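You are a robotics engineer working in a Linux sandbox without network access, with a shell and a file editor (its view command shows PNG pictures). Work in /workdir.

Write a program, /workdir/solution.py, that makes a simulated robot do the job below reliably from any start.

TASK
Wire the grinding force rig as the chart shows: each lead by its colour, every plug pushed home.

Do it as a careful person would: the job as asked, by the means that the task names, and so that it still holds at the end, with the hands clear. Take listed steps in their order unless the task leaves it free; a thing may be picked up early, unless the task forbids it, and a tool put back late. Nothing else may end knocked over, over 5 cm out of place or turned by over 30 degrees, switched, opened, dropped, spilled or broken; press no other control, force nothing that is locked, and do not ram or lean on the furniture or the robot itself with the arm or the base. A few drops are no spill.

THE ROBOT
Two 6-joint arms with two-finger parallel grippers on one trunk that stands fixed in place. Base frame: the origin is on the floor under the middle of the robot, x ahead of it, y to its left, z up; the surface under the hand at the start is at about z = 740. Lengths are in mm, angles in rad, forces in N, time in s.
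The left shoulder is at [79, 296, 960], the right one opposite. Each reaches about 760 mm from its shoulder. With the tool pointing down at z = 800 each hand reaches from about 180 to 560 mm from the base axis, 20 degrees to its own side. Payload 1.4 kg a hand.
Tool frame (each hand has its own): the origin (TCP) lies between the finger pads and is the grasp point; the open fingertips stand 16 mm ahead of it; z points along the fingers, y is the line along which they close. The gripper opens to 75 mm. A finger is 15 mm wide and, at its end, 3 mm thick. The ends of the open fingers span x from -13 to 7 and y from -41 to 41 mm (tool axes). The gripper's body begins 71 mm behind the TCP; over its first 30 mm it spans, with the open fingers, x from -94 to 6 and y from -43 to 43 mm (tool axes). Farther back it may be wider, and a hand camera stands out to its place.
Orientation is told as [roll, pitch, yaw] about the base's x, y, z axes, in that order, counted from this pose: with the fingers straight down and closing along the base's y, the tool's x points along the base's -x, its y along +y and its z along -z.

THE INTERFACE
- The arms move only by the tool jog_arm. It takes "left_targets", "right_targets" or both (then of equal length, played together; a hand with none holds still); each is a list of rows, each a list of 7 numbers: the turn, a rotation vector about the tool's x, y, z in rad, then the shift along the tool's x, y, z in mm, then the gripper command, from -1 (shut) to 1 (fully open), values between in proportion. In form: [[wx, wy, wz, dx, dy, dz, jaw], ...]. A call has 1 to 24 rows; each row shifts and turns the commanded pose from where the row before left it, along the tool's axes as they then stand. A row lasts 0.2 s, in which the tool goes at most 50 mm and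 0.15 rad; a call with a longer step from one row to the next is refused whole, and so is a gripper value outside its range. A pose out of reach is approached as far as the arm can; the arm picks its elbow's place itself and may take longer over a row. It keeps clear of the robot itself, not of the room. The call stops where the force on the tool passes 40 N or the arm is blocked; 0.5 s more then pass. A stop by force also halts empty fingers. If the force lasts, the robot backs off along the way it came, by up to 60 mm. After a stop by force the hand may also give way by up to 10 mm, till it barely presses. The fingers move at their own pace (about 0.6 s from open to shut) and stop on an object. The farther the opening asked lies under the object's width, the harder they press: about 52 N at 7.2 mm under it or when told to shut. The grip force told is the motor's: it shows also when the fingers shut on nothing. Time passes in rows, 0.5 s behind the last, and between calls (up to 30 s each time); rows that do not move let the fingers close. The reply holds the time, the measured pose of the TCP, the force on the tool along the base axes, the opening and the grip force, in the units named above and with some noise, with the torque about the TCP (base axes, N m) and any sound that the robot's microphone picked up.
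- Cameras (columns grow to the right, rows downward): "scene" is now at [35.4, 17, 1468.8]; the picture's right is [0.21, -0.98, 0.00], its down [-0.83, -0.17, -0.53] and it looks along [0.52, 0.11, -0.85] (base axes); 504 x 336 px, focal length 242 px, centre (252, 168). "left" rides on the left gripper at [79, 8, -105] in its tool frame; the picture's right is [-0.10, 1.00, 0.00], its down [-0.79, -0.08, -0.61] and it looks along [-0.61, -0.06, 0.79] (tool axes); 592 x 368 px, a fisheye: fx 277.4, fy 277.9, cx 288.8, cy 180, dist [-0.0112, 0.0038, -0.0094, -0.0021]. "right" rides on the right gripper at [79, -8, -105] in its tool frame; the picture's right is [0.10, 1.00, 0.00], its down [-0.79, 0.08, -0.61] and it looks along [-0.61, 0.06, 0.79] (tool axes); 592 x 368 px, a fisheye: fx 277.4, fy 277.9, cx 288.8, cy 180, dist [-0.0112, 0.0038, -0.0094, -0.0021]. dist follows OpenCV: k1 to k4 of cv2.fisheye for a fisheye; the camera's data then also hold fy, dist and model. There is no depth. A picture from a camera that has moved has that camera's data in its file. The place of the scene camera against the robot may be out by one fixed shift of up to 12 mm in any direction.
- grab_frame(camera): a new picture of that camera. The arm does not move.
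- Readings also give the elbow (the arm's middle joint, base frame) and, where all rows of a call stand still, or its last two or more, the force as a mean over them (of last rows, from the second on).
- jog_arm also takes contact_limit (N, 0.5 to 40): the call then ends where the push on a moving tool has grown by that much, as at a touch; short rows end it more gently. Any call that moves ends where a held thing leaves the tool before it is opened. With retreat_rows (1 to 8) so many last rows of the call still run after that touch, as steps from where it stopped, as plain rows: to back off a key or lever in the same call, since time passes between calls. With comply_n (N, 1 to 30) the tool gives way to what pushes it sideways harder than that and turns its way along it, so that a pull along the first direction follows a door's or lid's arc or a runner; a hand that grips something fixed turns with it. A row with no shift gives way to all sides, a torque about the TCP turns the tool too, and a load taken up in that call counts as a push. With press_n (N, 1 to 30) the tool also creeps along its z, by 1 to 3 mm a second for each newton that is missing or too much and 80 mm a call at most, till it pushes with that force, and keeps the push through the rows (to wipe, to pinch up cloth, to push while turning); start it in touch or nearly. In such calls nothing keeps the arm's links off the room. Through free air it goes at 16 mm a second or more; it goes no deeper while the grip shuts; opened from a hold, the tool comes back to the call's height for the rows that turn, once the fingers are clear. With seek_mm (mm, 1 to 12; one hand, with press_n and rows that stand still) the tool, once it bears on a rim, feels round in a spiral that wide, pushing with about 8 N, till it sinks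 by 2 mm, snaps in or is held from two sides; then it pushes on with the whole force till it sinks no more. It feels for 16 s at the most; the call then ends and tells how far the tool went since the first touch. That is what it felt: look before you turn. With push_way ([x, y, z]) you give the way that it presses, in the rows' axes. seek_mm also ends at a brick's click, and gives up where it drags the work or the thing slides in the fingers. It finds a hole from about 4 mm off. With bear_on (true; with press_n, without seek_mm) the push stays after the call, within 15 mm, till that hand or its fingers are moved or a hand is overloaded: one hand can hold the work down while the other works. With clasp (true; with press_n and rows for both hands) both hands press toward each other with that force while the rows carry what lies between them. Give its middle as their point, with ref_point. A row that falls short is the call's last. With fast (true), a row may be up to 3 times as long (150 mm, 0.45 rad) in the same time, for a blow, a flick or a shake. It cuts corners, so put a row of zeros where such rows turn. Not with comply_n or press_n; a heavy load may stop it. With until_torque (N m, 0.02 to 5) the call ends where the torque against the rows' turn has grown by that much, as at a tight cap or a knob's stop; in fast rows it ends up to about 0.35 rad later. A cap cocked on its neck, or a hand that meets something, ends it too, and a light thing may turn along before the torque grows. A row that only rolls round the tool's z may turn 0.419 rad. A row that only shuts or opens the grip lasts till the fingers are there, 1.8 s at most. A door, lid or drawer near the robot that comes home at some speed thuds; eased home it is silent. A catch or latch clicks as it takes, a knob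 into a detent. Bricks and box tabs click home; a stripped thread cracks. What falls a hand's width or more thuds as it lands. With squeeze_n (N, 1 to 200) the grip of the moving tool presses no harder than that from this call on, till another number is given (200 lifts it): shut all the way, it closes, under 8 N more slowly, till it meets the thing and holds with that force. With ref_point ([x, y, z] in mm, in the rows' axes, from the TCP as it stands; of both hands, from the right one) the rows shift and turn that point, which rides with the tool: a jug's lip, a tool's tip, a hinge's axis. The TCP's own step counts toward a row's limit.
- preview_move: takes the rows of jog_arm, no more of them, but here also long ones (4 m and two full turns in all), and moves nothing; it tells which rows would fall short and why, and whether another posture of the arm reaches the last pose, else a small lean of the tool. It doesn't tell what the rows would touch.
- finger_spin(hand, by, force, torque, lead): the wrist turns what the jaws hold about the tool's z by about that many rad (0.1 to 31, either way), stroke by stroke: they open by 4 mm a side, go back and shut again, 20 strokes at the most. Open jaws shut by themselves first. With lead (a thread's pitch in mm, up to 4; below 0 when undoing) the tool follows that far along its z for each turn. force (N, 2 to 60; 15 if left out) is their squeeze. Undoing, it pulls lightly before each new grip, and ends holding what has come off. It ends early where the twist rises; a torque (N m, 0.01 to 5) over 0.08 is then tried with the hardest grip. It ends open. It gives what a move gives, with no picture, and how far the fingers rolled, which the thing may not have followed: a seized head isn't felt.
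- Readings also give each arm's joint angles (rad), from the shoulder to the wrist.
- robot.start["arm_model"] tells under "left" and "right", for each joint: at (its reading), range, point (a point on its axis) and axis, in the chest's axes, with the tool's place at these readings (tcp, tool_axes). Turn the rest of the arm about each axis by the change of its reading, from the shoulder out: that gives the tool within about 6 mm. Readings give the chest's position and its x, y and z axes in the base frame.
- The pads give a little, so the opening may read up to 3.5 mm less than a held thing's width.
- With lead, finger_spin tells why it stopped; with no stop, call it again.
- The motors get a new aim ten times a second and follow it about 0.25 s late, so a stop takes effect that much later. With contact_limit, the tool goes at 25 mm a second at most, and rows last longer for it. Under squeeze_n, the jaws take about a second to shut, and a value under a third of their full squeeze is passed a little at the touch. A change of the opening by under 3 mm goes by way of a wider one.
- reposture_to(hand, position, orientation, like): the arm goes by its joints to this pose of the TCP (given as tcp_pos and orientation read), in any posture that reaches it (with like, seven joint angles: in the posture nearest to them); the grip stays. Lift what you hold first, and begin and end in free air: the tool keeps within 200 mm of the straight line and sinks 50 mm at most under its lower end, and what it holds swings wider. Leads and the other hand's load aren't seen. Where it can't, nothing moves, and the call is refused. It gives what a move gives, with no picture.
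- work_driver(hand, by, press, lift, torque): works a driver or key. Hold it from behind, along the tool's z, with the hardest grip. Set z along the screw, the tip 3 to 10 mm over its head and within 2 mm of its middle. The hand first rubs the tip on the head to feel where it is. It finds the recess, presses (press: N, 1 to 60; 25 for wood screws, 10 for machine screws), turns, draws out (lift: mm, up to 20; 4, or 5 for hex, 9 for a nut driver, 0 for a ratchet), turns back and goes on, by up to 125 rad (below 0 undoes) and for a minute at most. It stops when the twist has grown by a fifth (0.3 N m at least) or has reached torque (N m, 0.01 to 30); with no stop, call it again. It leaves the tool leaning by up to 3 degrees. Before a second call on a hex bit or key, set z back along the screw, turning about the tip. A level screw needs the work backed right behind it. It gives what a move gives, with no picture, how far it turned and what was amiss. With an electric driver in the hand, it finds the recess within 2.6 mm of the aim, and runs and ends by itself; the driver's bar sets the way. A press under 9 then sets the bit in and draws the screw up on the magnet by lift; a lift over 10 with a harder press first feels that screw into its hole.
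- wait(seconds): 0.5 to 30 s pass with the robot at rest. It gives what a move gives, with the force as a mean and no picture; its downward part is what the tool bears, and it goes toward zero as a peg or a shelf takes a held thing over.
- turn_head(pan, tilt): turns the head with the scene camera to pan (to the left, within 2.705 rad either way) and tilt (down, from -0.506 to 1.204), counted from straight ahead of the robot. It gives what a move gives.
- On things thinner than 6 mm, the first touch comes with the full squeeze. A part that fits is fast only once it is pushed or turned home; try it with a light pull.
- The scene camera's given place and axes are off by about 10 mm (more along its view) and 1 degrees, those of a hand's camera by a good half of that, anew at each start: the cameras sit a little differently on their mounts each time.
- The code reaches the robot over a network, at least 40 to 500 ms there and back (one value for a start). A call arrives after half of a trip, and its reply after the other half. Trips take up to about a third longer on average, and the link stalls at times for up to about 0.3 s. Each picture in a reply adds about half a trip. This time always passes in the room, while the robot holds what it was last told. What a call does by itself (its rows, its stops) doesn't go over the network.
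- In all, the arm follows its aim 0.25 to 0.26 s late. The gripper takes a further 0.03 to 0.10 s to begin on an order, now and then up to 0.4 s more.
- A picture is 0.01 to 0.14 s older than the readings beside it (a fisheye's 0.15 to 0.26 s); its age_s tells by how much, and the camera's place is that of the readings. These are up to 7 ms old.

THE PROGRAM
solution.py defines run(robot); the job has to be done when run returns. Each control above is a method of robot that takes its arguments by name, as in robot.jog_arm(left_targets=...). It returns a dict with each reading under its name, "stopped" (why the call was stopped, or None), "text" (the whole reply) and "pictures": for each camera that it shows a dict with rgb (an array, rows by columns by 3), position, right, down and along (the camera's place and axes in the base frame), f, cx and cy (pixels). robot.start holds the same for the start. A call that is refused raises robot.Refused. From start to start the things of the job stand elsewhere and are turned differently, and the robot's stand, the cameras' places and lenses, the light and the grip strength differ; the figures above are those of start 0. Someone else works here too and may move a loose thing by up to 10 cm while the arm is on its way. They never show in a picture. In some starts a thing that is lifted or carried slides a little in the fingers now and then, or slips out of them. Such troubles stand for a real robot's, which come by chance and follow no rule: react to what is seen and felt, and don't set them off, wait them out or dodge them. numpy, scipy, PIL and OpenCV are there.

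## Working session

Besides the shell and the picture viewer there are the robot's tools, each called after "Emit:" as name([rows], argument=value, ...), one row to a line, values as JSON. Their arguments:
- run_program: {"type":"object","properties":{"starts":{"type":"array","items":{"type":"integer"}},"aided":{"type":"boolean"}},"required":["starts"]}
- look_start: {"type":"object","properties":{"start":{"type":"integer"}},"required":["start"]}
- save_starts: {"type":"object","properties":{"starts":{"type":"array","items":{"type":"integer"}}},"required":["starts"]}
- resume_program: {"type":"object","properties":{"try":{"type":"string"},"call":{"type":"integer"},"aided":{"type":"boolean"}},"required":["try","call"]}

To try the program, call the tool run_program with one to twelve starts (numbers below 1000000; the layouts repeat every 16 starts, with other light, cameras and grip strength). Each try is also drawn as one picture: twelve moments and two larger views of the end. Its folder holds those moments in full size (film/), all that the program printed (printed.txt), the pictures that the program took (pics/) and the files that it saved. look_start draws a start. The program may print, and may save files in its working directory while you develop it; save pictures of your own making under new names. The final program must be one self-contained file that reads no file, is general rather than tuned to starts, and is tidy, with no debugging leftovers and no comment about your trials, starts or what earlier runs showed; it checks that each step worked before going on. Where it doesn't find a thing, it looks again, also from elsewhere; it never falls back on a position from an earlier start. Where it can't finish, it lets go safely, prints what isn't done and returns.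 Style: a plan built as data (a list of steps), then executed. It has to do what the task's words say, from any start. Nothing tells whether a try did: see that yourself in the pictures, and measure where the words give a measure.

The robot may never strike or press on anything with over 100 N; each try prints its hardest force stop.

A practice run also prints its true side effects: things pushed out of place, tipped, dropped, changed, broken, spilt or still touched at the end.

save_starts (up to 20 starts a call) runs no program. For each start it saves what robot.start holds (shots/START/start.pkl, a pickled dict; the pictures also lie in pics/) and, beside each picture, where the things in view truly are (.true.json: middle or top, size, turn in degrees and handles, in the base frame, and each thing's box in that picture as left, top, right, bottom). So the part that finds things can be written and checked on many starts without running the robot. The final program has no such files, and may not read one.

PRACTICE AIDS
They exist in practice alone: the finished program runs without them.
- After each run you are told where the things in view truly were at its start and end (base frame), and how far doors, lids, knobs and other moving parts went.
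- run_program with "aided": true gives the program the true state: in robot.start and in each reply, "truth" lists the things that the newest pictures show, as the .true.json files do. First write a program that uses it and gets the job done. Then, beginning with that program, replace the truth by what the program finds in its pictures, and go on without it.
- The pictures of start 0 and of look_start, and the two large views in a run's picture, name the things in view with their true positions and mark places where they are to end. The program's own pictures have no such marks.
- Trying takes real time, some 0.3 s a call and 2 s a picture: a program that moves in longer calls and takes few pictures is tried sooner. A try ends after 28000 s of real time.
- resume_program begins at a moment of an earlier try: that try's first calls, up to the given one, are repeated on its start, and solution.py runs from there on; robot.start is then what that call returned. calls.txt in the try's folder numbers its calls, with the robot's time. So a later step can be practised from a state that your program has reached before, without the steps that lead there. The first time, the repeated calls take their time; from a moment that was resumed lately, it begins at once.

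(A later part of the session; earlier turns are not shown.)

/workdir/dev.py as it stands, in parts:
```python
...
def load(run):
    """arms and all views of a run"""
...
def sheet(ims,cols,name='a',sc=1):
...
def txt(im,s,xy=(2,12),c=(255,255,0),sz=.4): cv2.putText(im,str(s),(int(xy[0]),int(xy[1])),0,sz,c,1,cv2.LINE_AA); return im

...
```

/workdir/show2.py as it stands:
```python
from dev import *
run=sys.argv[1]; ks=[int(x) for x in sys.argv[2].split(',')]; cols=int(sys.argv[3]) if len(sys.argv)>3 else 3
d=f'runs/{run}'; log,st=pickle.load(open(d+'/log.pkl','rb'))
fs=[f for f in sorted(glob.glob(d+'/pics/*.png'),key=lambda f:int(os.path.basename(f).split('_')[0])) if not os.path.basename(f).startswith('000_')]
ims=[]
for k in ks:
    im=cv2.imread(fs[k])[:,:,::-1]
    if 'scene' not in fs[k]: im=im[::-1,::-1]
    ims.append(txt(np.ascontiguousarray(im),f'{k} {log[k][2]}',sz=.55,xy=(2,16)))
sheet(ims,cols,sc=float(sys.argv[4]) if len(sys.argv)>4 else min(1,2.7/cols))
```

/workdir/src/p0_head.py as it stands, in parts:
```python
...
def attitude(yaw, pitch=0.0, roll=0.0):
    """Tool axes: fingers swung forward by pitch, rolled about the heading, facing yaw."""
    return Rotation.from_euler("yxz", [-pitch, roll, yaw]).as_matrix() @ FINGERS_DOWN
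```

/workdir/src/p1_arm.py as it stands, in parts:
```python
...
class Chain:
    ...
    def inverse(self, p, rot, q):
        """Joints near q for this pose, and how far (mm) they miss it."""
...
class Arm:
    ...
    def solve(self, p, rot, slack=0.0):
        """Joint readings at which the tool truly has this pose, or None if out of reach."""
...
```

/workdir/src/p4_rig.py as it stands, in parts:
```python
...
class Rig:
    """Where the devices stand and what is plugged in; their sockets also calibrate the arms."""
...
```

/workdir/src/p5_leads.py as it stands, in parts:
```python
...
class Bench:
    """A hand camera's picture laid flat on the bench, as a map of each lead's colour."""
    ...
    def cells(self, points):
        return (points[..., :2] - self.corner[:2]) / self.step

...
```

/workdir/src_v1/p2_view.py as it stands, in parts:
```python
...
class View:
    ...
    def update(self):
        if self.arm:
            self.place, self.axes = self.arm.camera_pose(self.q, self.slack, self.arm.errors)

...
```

View /workdir/v/a.png

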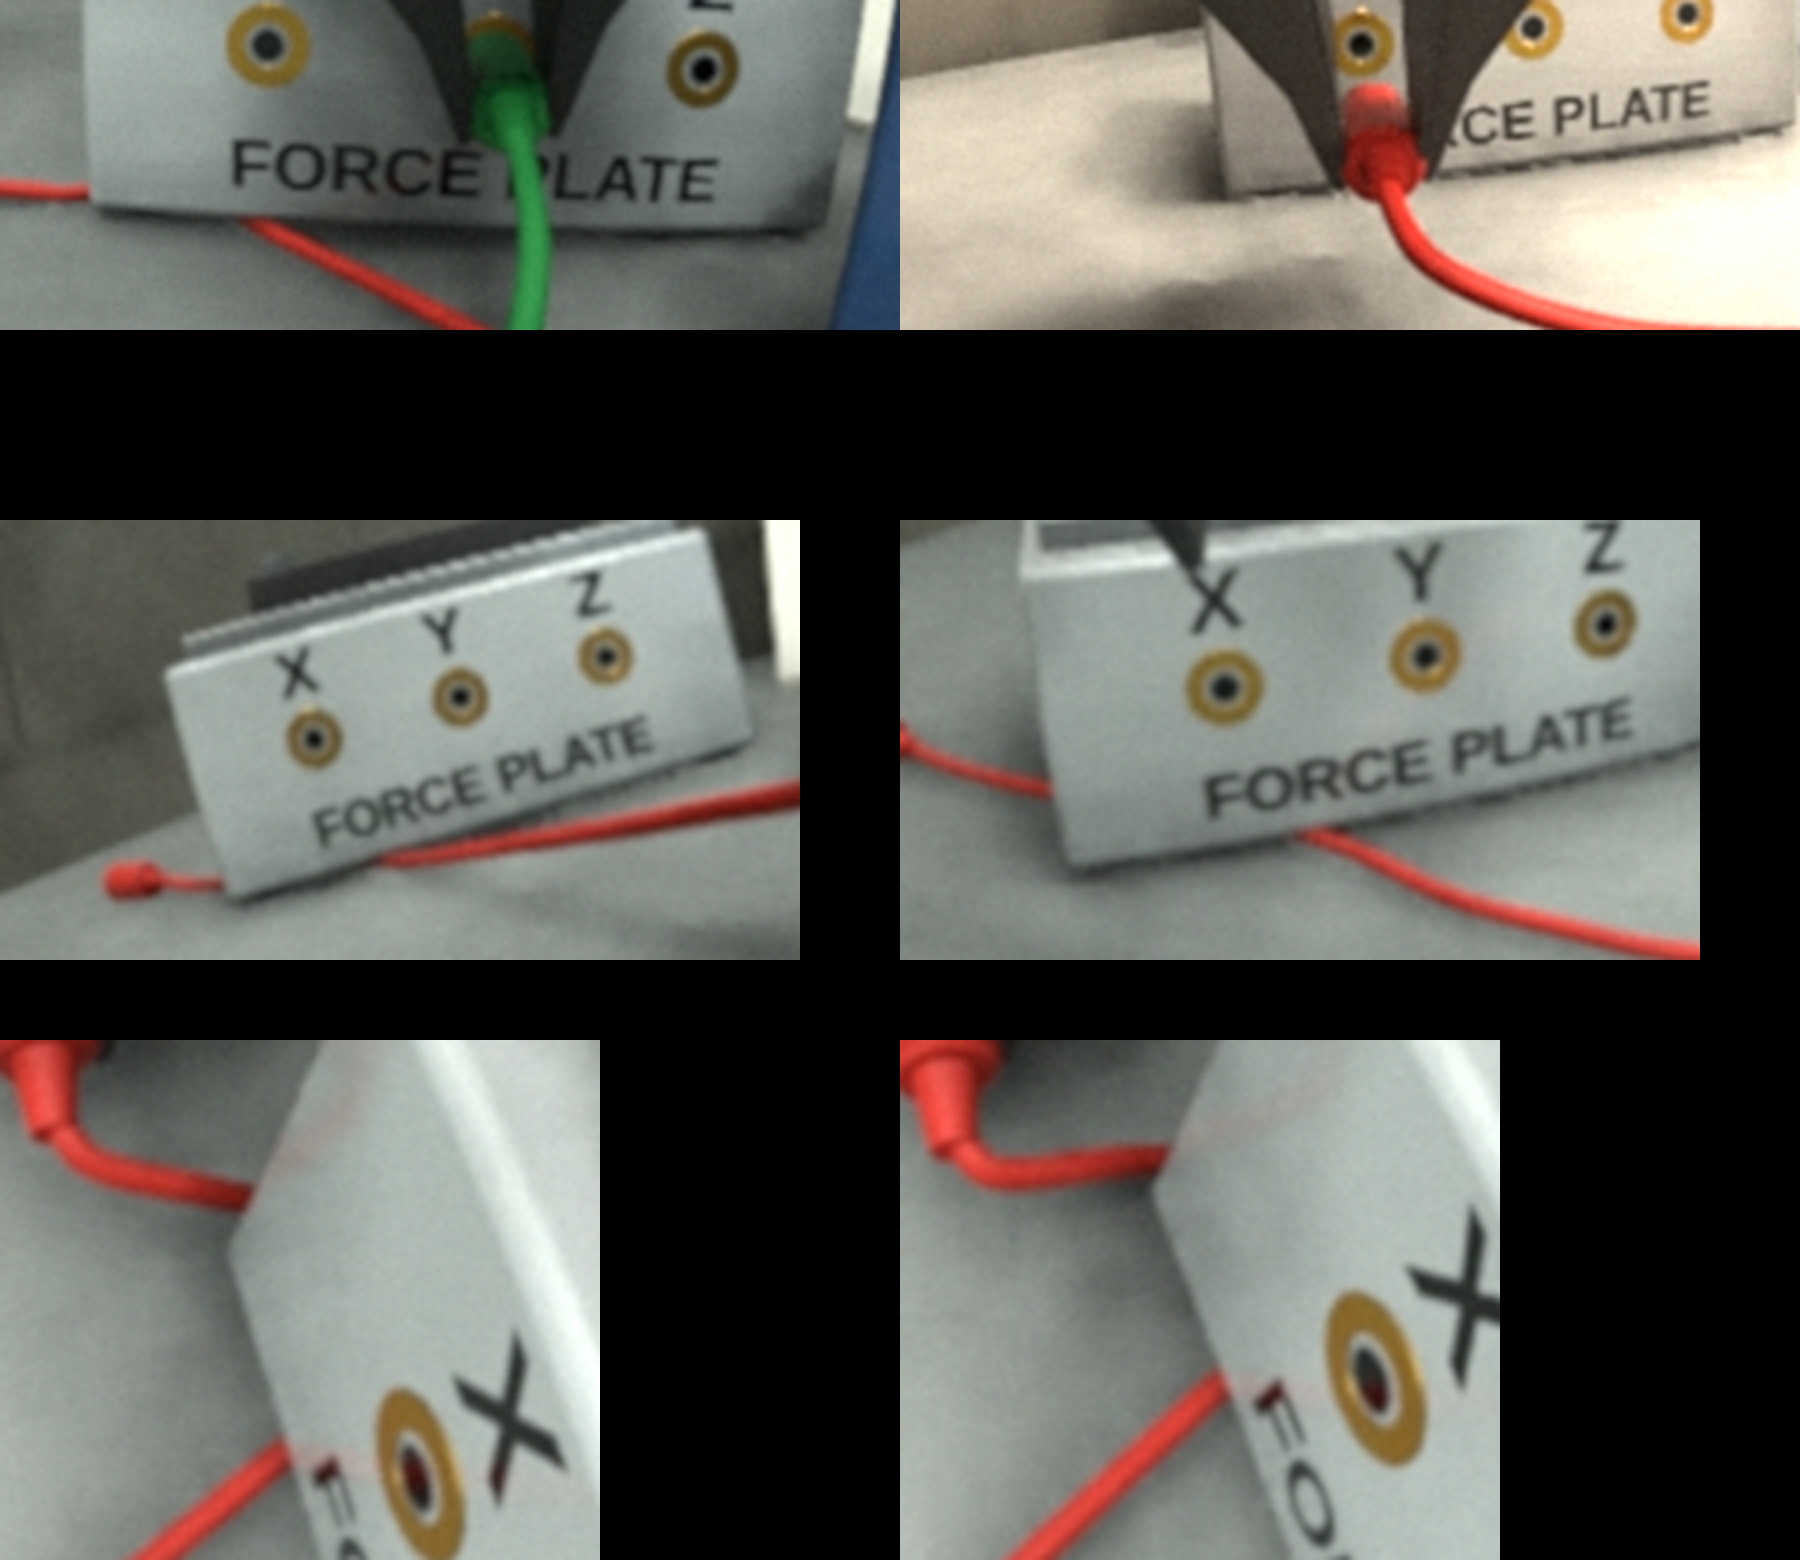

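```bash
cd /workdir && python show2.py 027_start0 39,40,42,43,46,47,49,52,53,58,59,64,94,102,107,109,110,111 3
```

```text
(no output)
```

View /workdir/v/a.png

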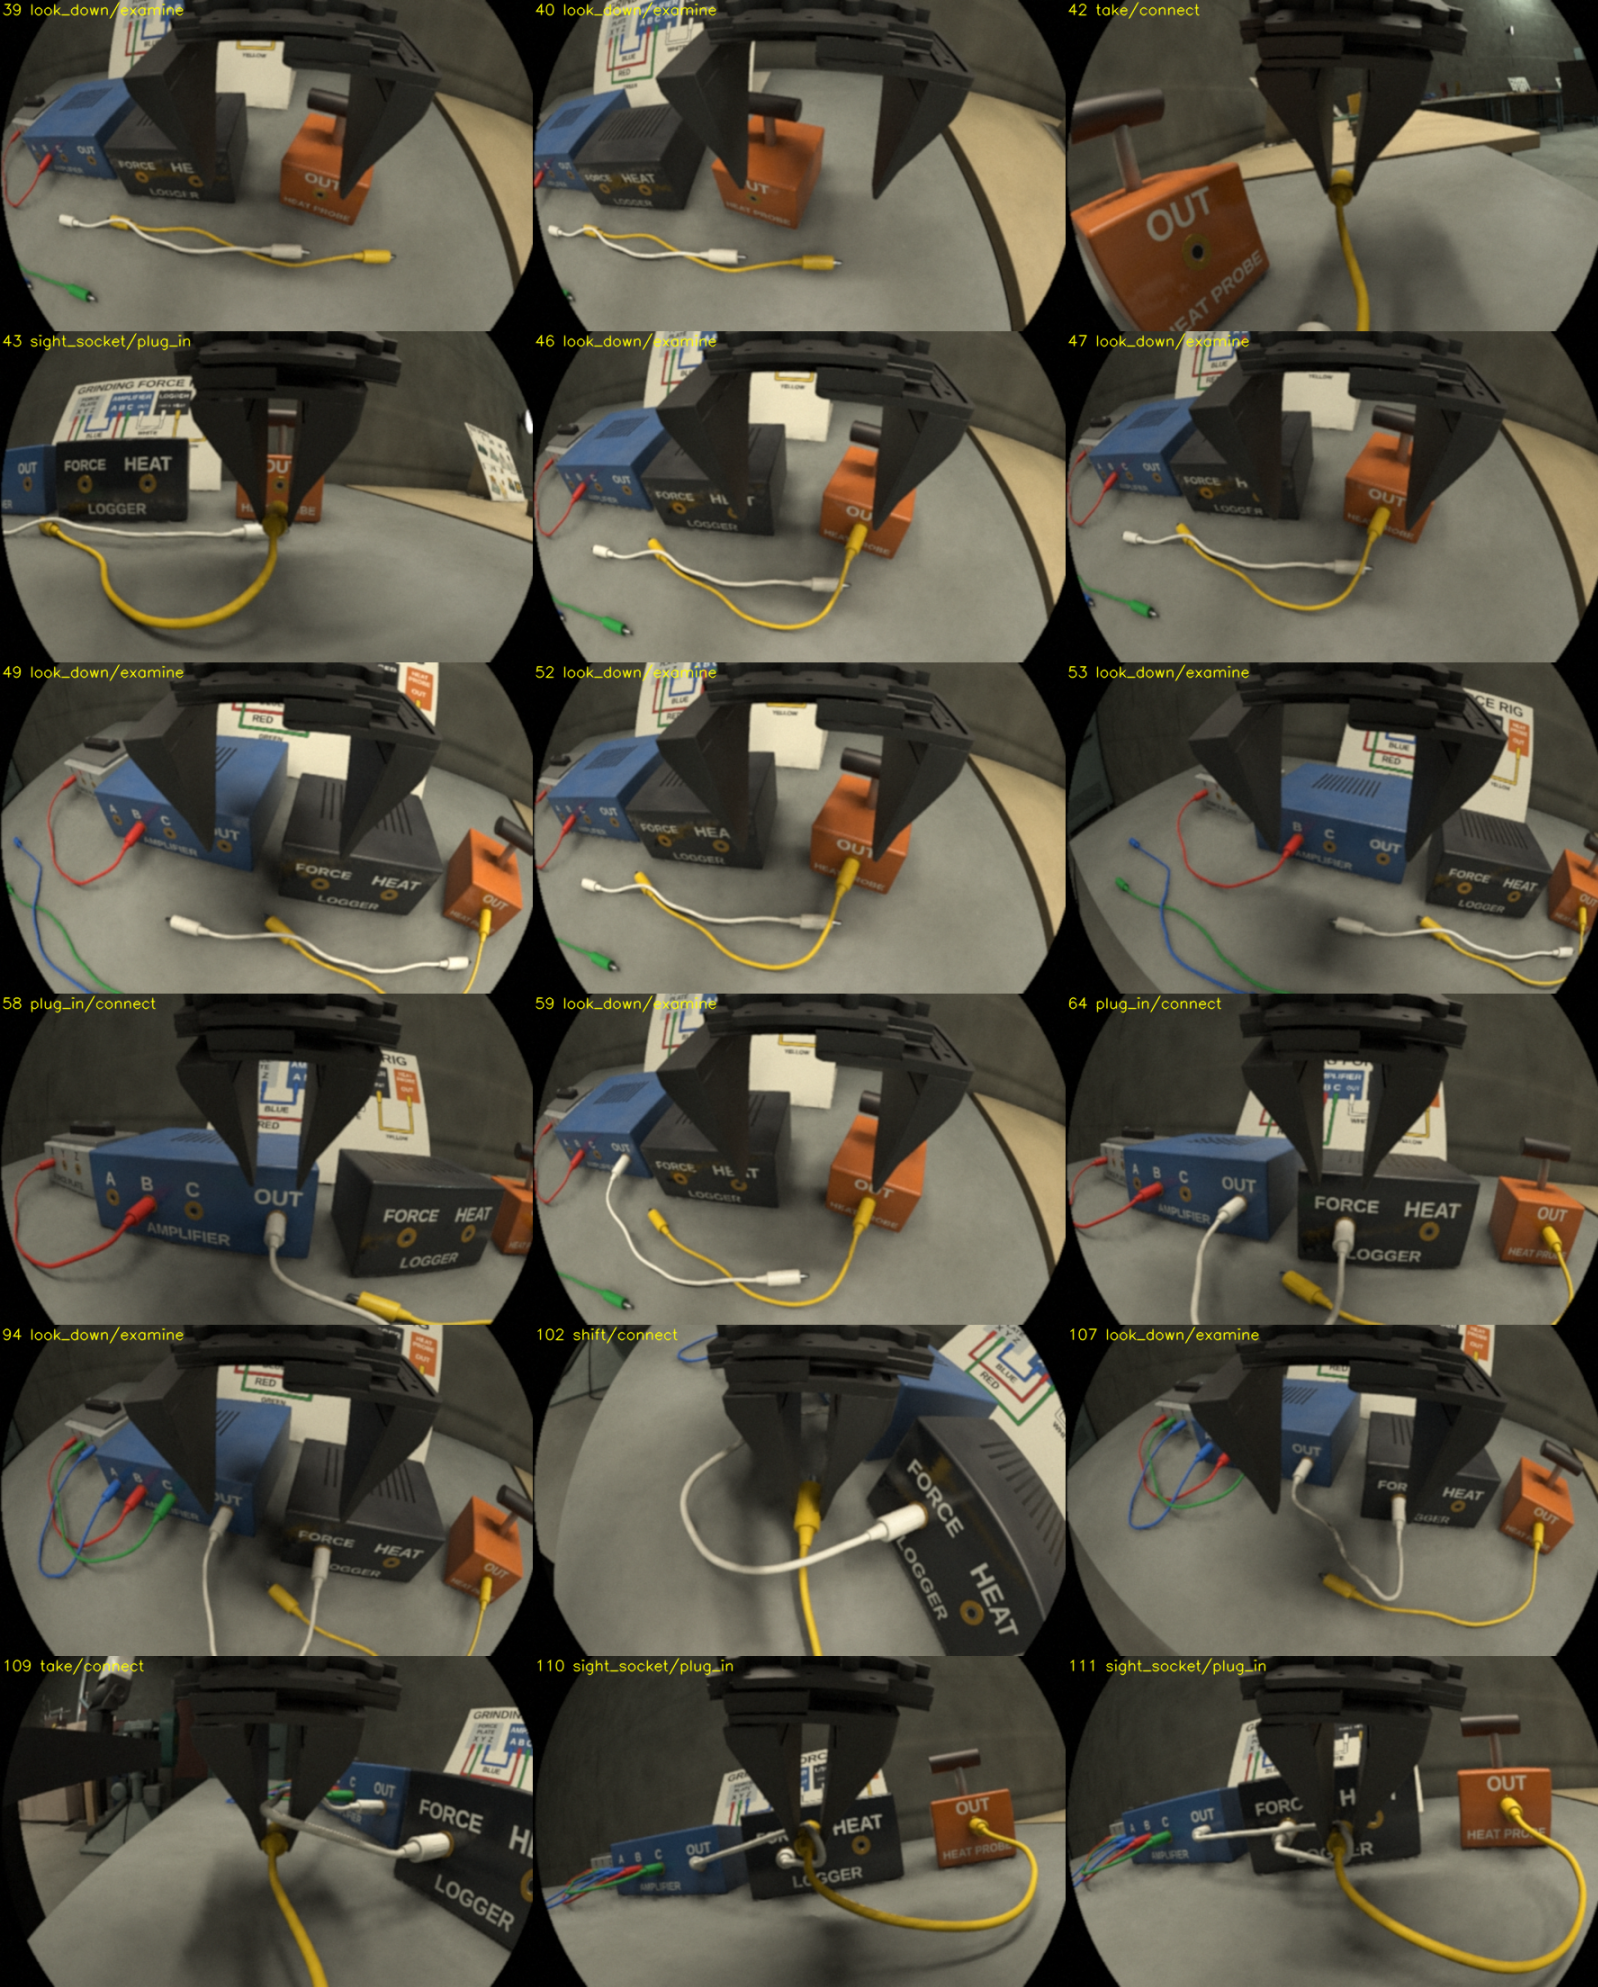

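```bash
cd /workdir && head -12 runs/027_start6/trace.txt | cut -c1-250; grep -v "^   \(before\|in\|push\|rest\|ring\|hold\|seated\) " runs/027_start6/trace.txt | cut -c1-200 | tail -50; cat > t_n.py <<'E'
from dev import *
def loadrun(run):
    arms,V=load(run); ex=pickle.load(open(f'/workdir/runs/{run}/extra.pkl','rb')); rig=Rig()
    for e in ex:
        if e[0] in arms: arms[e[0]].errors=e[1]; rig.poses=e[2]
    for v in V:
        if v.arm: v.opening=75. if 'look' in v.tag else 26.
        v.update()
    homes=[e for e in ex if e[0]=='home']
    def at(k):
        rig.plugged={e[2]:e[3] for e in homes if e[1]<=k}; return rig
    return arms,V,at
def flat(b): return np.ascontiguousarray((b.rgb*(0.35+0.65*b.seen[...,None])).clip(0,255).astype(np.uint8).transpose(1,0,2)[::-1,::-1])
def flip(m): return np.ascontiguousarray((m*255).clip(0,255).astype(np.uint8).T[::-1,::-1])
def px(b,p):
    c=b.cells(p); n=b.seen.shape[0]; return (int(round(n-1-c[1])),int(round(n-1-c[0])))
if __name__=='__main__':
    arms,V,at=loadrun('027_start0'); ims=[]
    for k,c,col in((124,(457,45),'white'),(125,(457,45),'white'),(133,(417,51),'white'),(134,(417,51),'white'),(47,(420,-221),'yellow'),(39,(438,-207),'yellow')):
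        b=Bench(V[k],at(k),np.array([*c,746.]),100,0.7); ims+=[txt(flat(b),k),flip(b.maps[col])]
    sheet(ims,4,sc=1.3)
E
python t_n.py
```

```text
left 10 16 [0.33 0.67 0.72 0.73] {'force plate': array([517.1 , 231.02,   0.32]), 'amplifier': array([465.53, -11.18,   0.06])}
{'red': [([426.0, -77.0], -90, 0.66), ([437.0, 328.0], 88, 0.66)], 'green': [([360.0, 220.0], 79, 0.73), ([247.0, -164.0], -109, 0.63)], 'blue': [([347.0, 13.0], -66, 0.74), ([381.0, 393.0], 84, 0.73)], 'white': [], 'yellow': [([372.0, -227.0], -82, 
survey right: no clear way for the left arm
survey right: no clear way for the left arm
survey right: no clear way for the left arm
search right: no clear way for the left arm
search right: no clear way for the left arm
search right: no clear way for the left arm
red ('force plate', 'X') [435.68 329.89 746.  ] 89 0.7793613 call 29 pic 13
   clutter 26 0
   near 3.0 -1.3 0.5 0.77551556
   down [-1.57  0.5   2.79] -2.5
left 10 16 [0.33 0.67 0.72 0.73] {'force plate': array([517.1 , 231.02,   0.32]), 'amplifier': array([465.53, -11.18,   0.06])}
{'red': [([426.0, -77.0], -90, 0.66), ([437.0, 328.0], 88, 0.66)], 'green': [([360.0, 220.0], 79, 0.73), ([247.0, -164.0], -109, 0.63)], 'blue': [([347.0, 13.0], -66, 0.74), ([381.0, 393.0], 84, 0.73)
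survey right: no clear way for the left arm
survey right: no clear way for the left arm
survey right: no clear way for the left arm
search right: no clear way for the left arm
search right: no clear way for the left arm
search right: no clear way for the left arm
red ('force plate', 'X') [435.68 329.89 746.  ] 89 0.7793613 call 29 pic 13
   clutter 26 0
   near 3.0 -1.3 0.5 0.77551556
   down [-1.57  0.5   2.79] -2.5
      ! 59 heard: snap
red ('amplifier', 'B') [424.25 -93.58 746.  ] -77 0.72232014 call 65 pic 19
   clutter 26 0
   near -0.7 -0.5 0.4 0.81052125
   down [-0.26  0.22  1.25] -2.5
      ! 95 heard: snap
blue ('amplifier', 'A') [345.18  12.31 746.  ] -67 0.7433956 call 101 pic 25
   clutter 26 0
   near 3.4 0.5 1.0 0.7662785
   down [-0.29  0.09  2.38] -2.5
      ! 135 heard: snap
blue ('force plate', 'Z') [380.44 396.01 746.  ] 83 0.7667229 call 141 pic 32
   clutter 26 0
   near 4.5 -1.5 1.2 0.7428087
   down [0.17 0.87 3.73] -2.5
      ! 171 heard: snap
green ('amplifier', 'C') [ 247.04 -164.18  746.  ] -107 0.6968275 call 177 pic 38
   clutter 26 0
   near 3.6 1.6 -0.7 0.6650376
   down [-1.26  0.81  2.04] -2.5
      ! 207 heard: snap
green ('force plate', 'Y') [367.96 230.75 746.  ] 77 0.80286646 call 213 pic 44
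   clutter 26 0
   near 4.0 -2.0 0.1 0.80804163
   down [0.37 0.37 3.24] -2.5
      ! 243 heard: snap
park left: no clear way for the left arm
park left: no clear way for the left arm
park left: no clear way for the left arm
Not done: the white lead is not in socket OUT of the amplifier.
Not done: the white lead is not in socket FORCE of the logger.
Not done: the yellow lead is not in socket HEAT of the logger.
Not done: the yellow lead is not in socket OUT of the heat probe.
```

View /workdir/v/a.png

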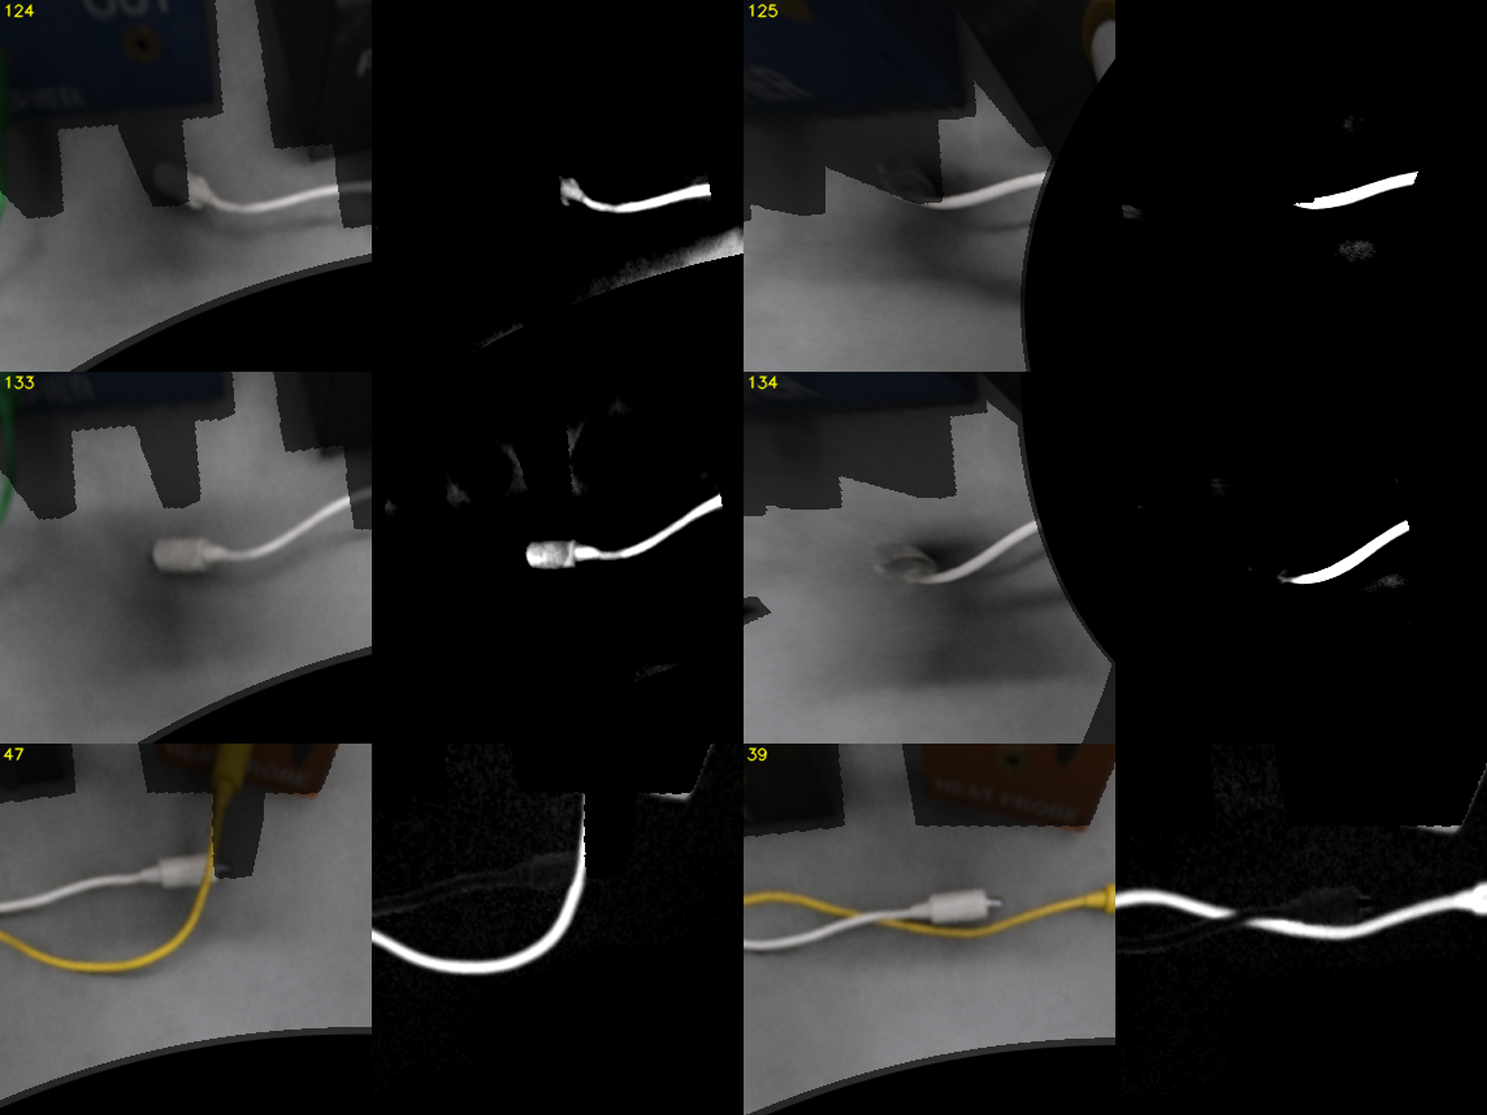

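```bash
cd /workdir && cat > t_q.py <<'E'
from t_n import *
for run in ('027_start6','027_start0','027_start1','027_start4'):
    arms,V,at=loadrun(run)
    for a in arms.values():
        p,rot=np.array([190.0, a.sign * 550, 1000]), attitude(a.sign * 0.9)
        q,m=a.chain.inverse(p,rot,a.chain.home); print(run,a.side,a.solve(p,rot),q,round(m,2),a.errors[:6])
print(a.chain.limits.T)
a=arms['left']
for p in ([190,550,1000],[200,580,960],[220,560,950],[200,600,930]):
    print(p,a.chain.inverse(np.array(p,float),attitude(.9),a.chain.home))
E
python t_q.py
```

```text
027_start6 left None [-1.07  0.21  1.52  1.42  1.57 -0.17] 0.0 [ 0.   -0.01  0.02 -0.08  0.01  0.  ]
027_start6 right [-1.07  0.2   1.54  1.4   1.57 -0.17] [-1.07  0.21  1.52  1.42  1.57 -0.17] 0.0 [0. 0. 0. 0. 0. 0.]
027_start0 left [-1.04  0.16  1.58  1.4   1.63 -0.18] [-1.07  0.21  1.52  1.42  1.57 -0.17] 0.0 [-0.    0.01  0.   -0.02 -0.06  0.04]
027_start0 right [-1.05  0.18  1.57  1.4   1.61 -0.11] [-1.07  0.2   1.52  1.42  1.57 -0.17] 0.0 [-0.    0.01 -0.   -0.02 -0.03 -0.04]
027_start1 left [-1.12  0.17  1.55  1.33  1.57 -0.24] [-1.07  0.21  1.52  1.42  1.57 -0.17] 0.0 [-0.   -0.01 -0.    0.09 -0.    0.03]
027_start1 right [-1.09  0.18  1.55  1.36  1.57 -0.22] [-1.07  0.21  1.52  1.42  1.57 -0.17] 0.0 [ 0.   -0.    0.    0.04 -0.    0.03]
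027_start4 left [-1.11  0.19  1.55  1.34  1.55 -0.17] [-1.06  0.21  1.52  1.42  1.57 -0.17] 0.0 [-0.    0.01  0.    0.05  0.02 -0.03]
027_start4 right [-1.05  0.21  1.53  1.42  1.55 -0.13] [-1.07  0.21  1.52  1.42  1.57 -0.17] 0.0 [-0.    0.01 -0.01 -0.03  0.02 -0.02]
[[-2.58 -1.54  0.03 -1.54  0.03 -2.06]
 [ 3.02  2.06  3.05  1.54  3.11  2.06]]
[190, 550, 1000] (array([-1.06,  0.21,  1.52,  1.42,  1.57, -0.17]), np.float64(5.099288403706424e-05))
[200, 580, 960] (array([-1.08,  0.32,  1.53,  1.29,  1.57, -0.18]), np.float64(0.00017319484431010113))
[220, 560, 950] (array([-1.  ,  0.3 ,  1.6 ,  1.24,  1.57, -0.1 ]), np.float64(1.7964966757323442e-05))
[200, 600, 930] (array([-1.11,  0.4 ,  1.54,  1.2 ,  1.57, -0.21]), np.float64(0.0006166775021061856))
```

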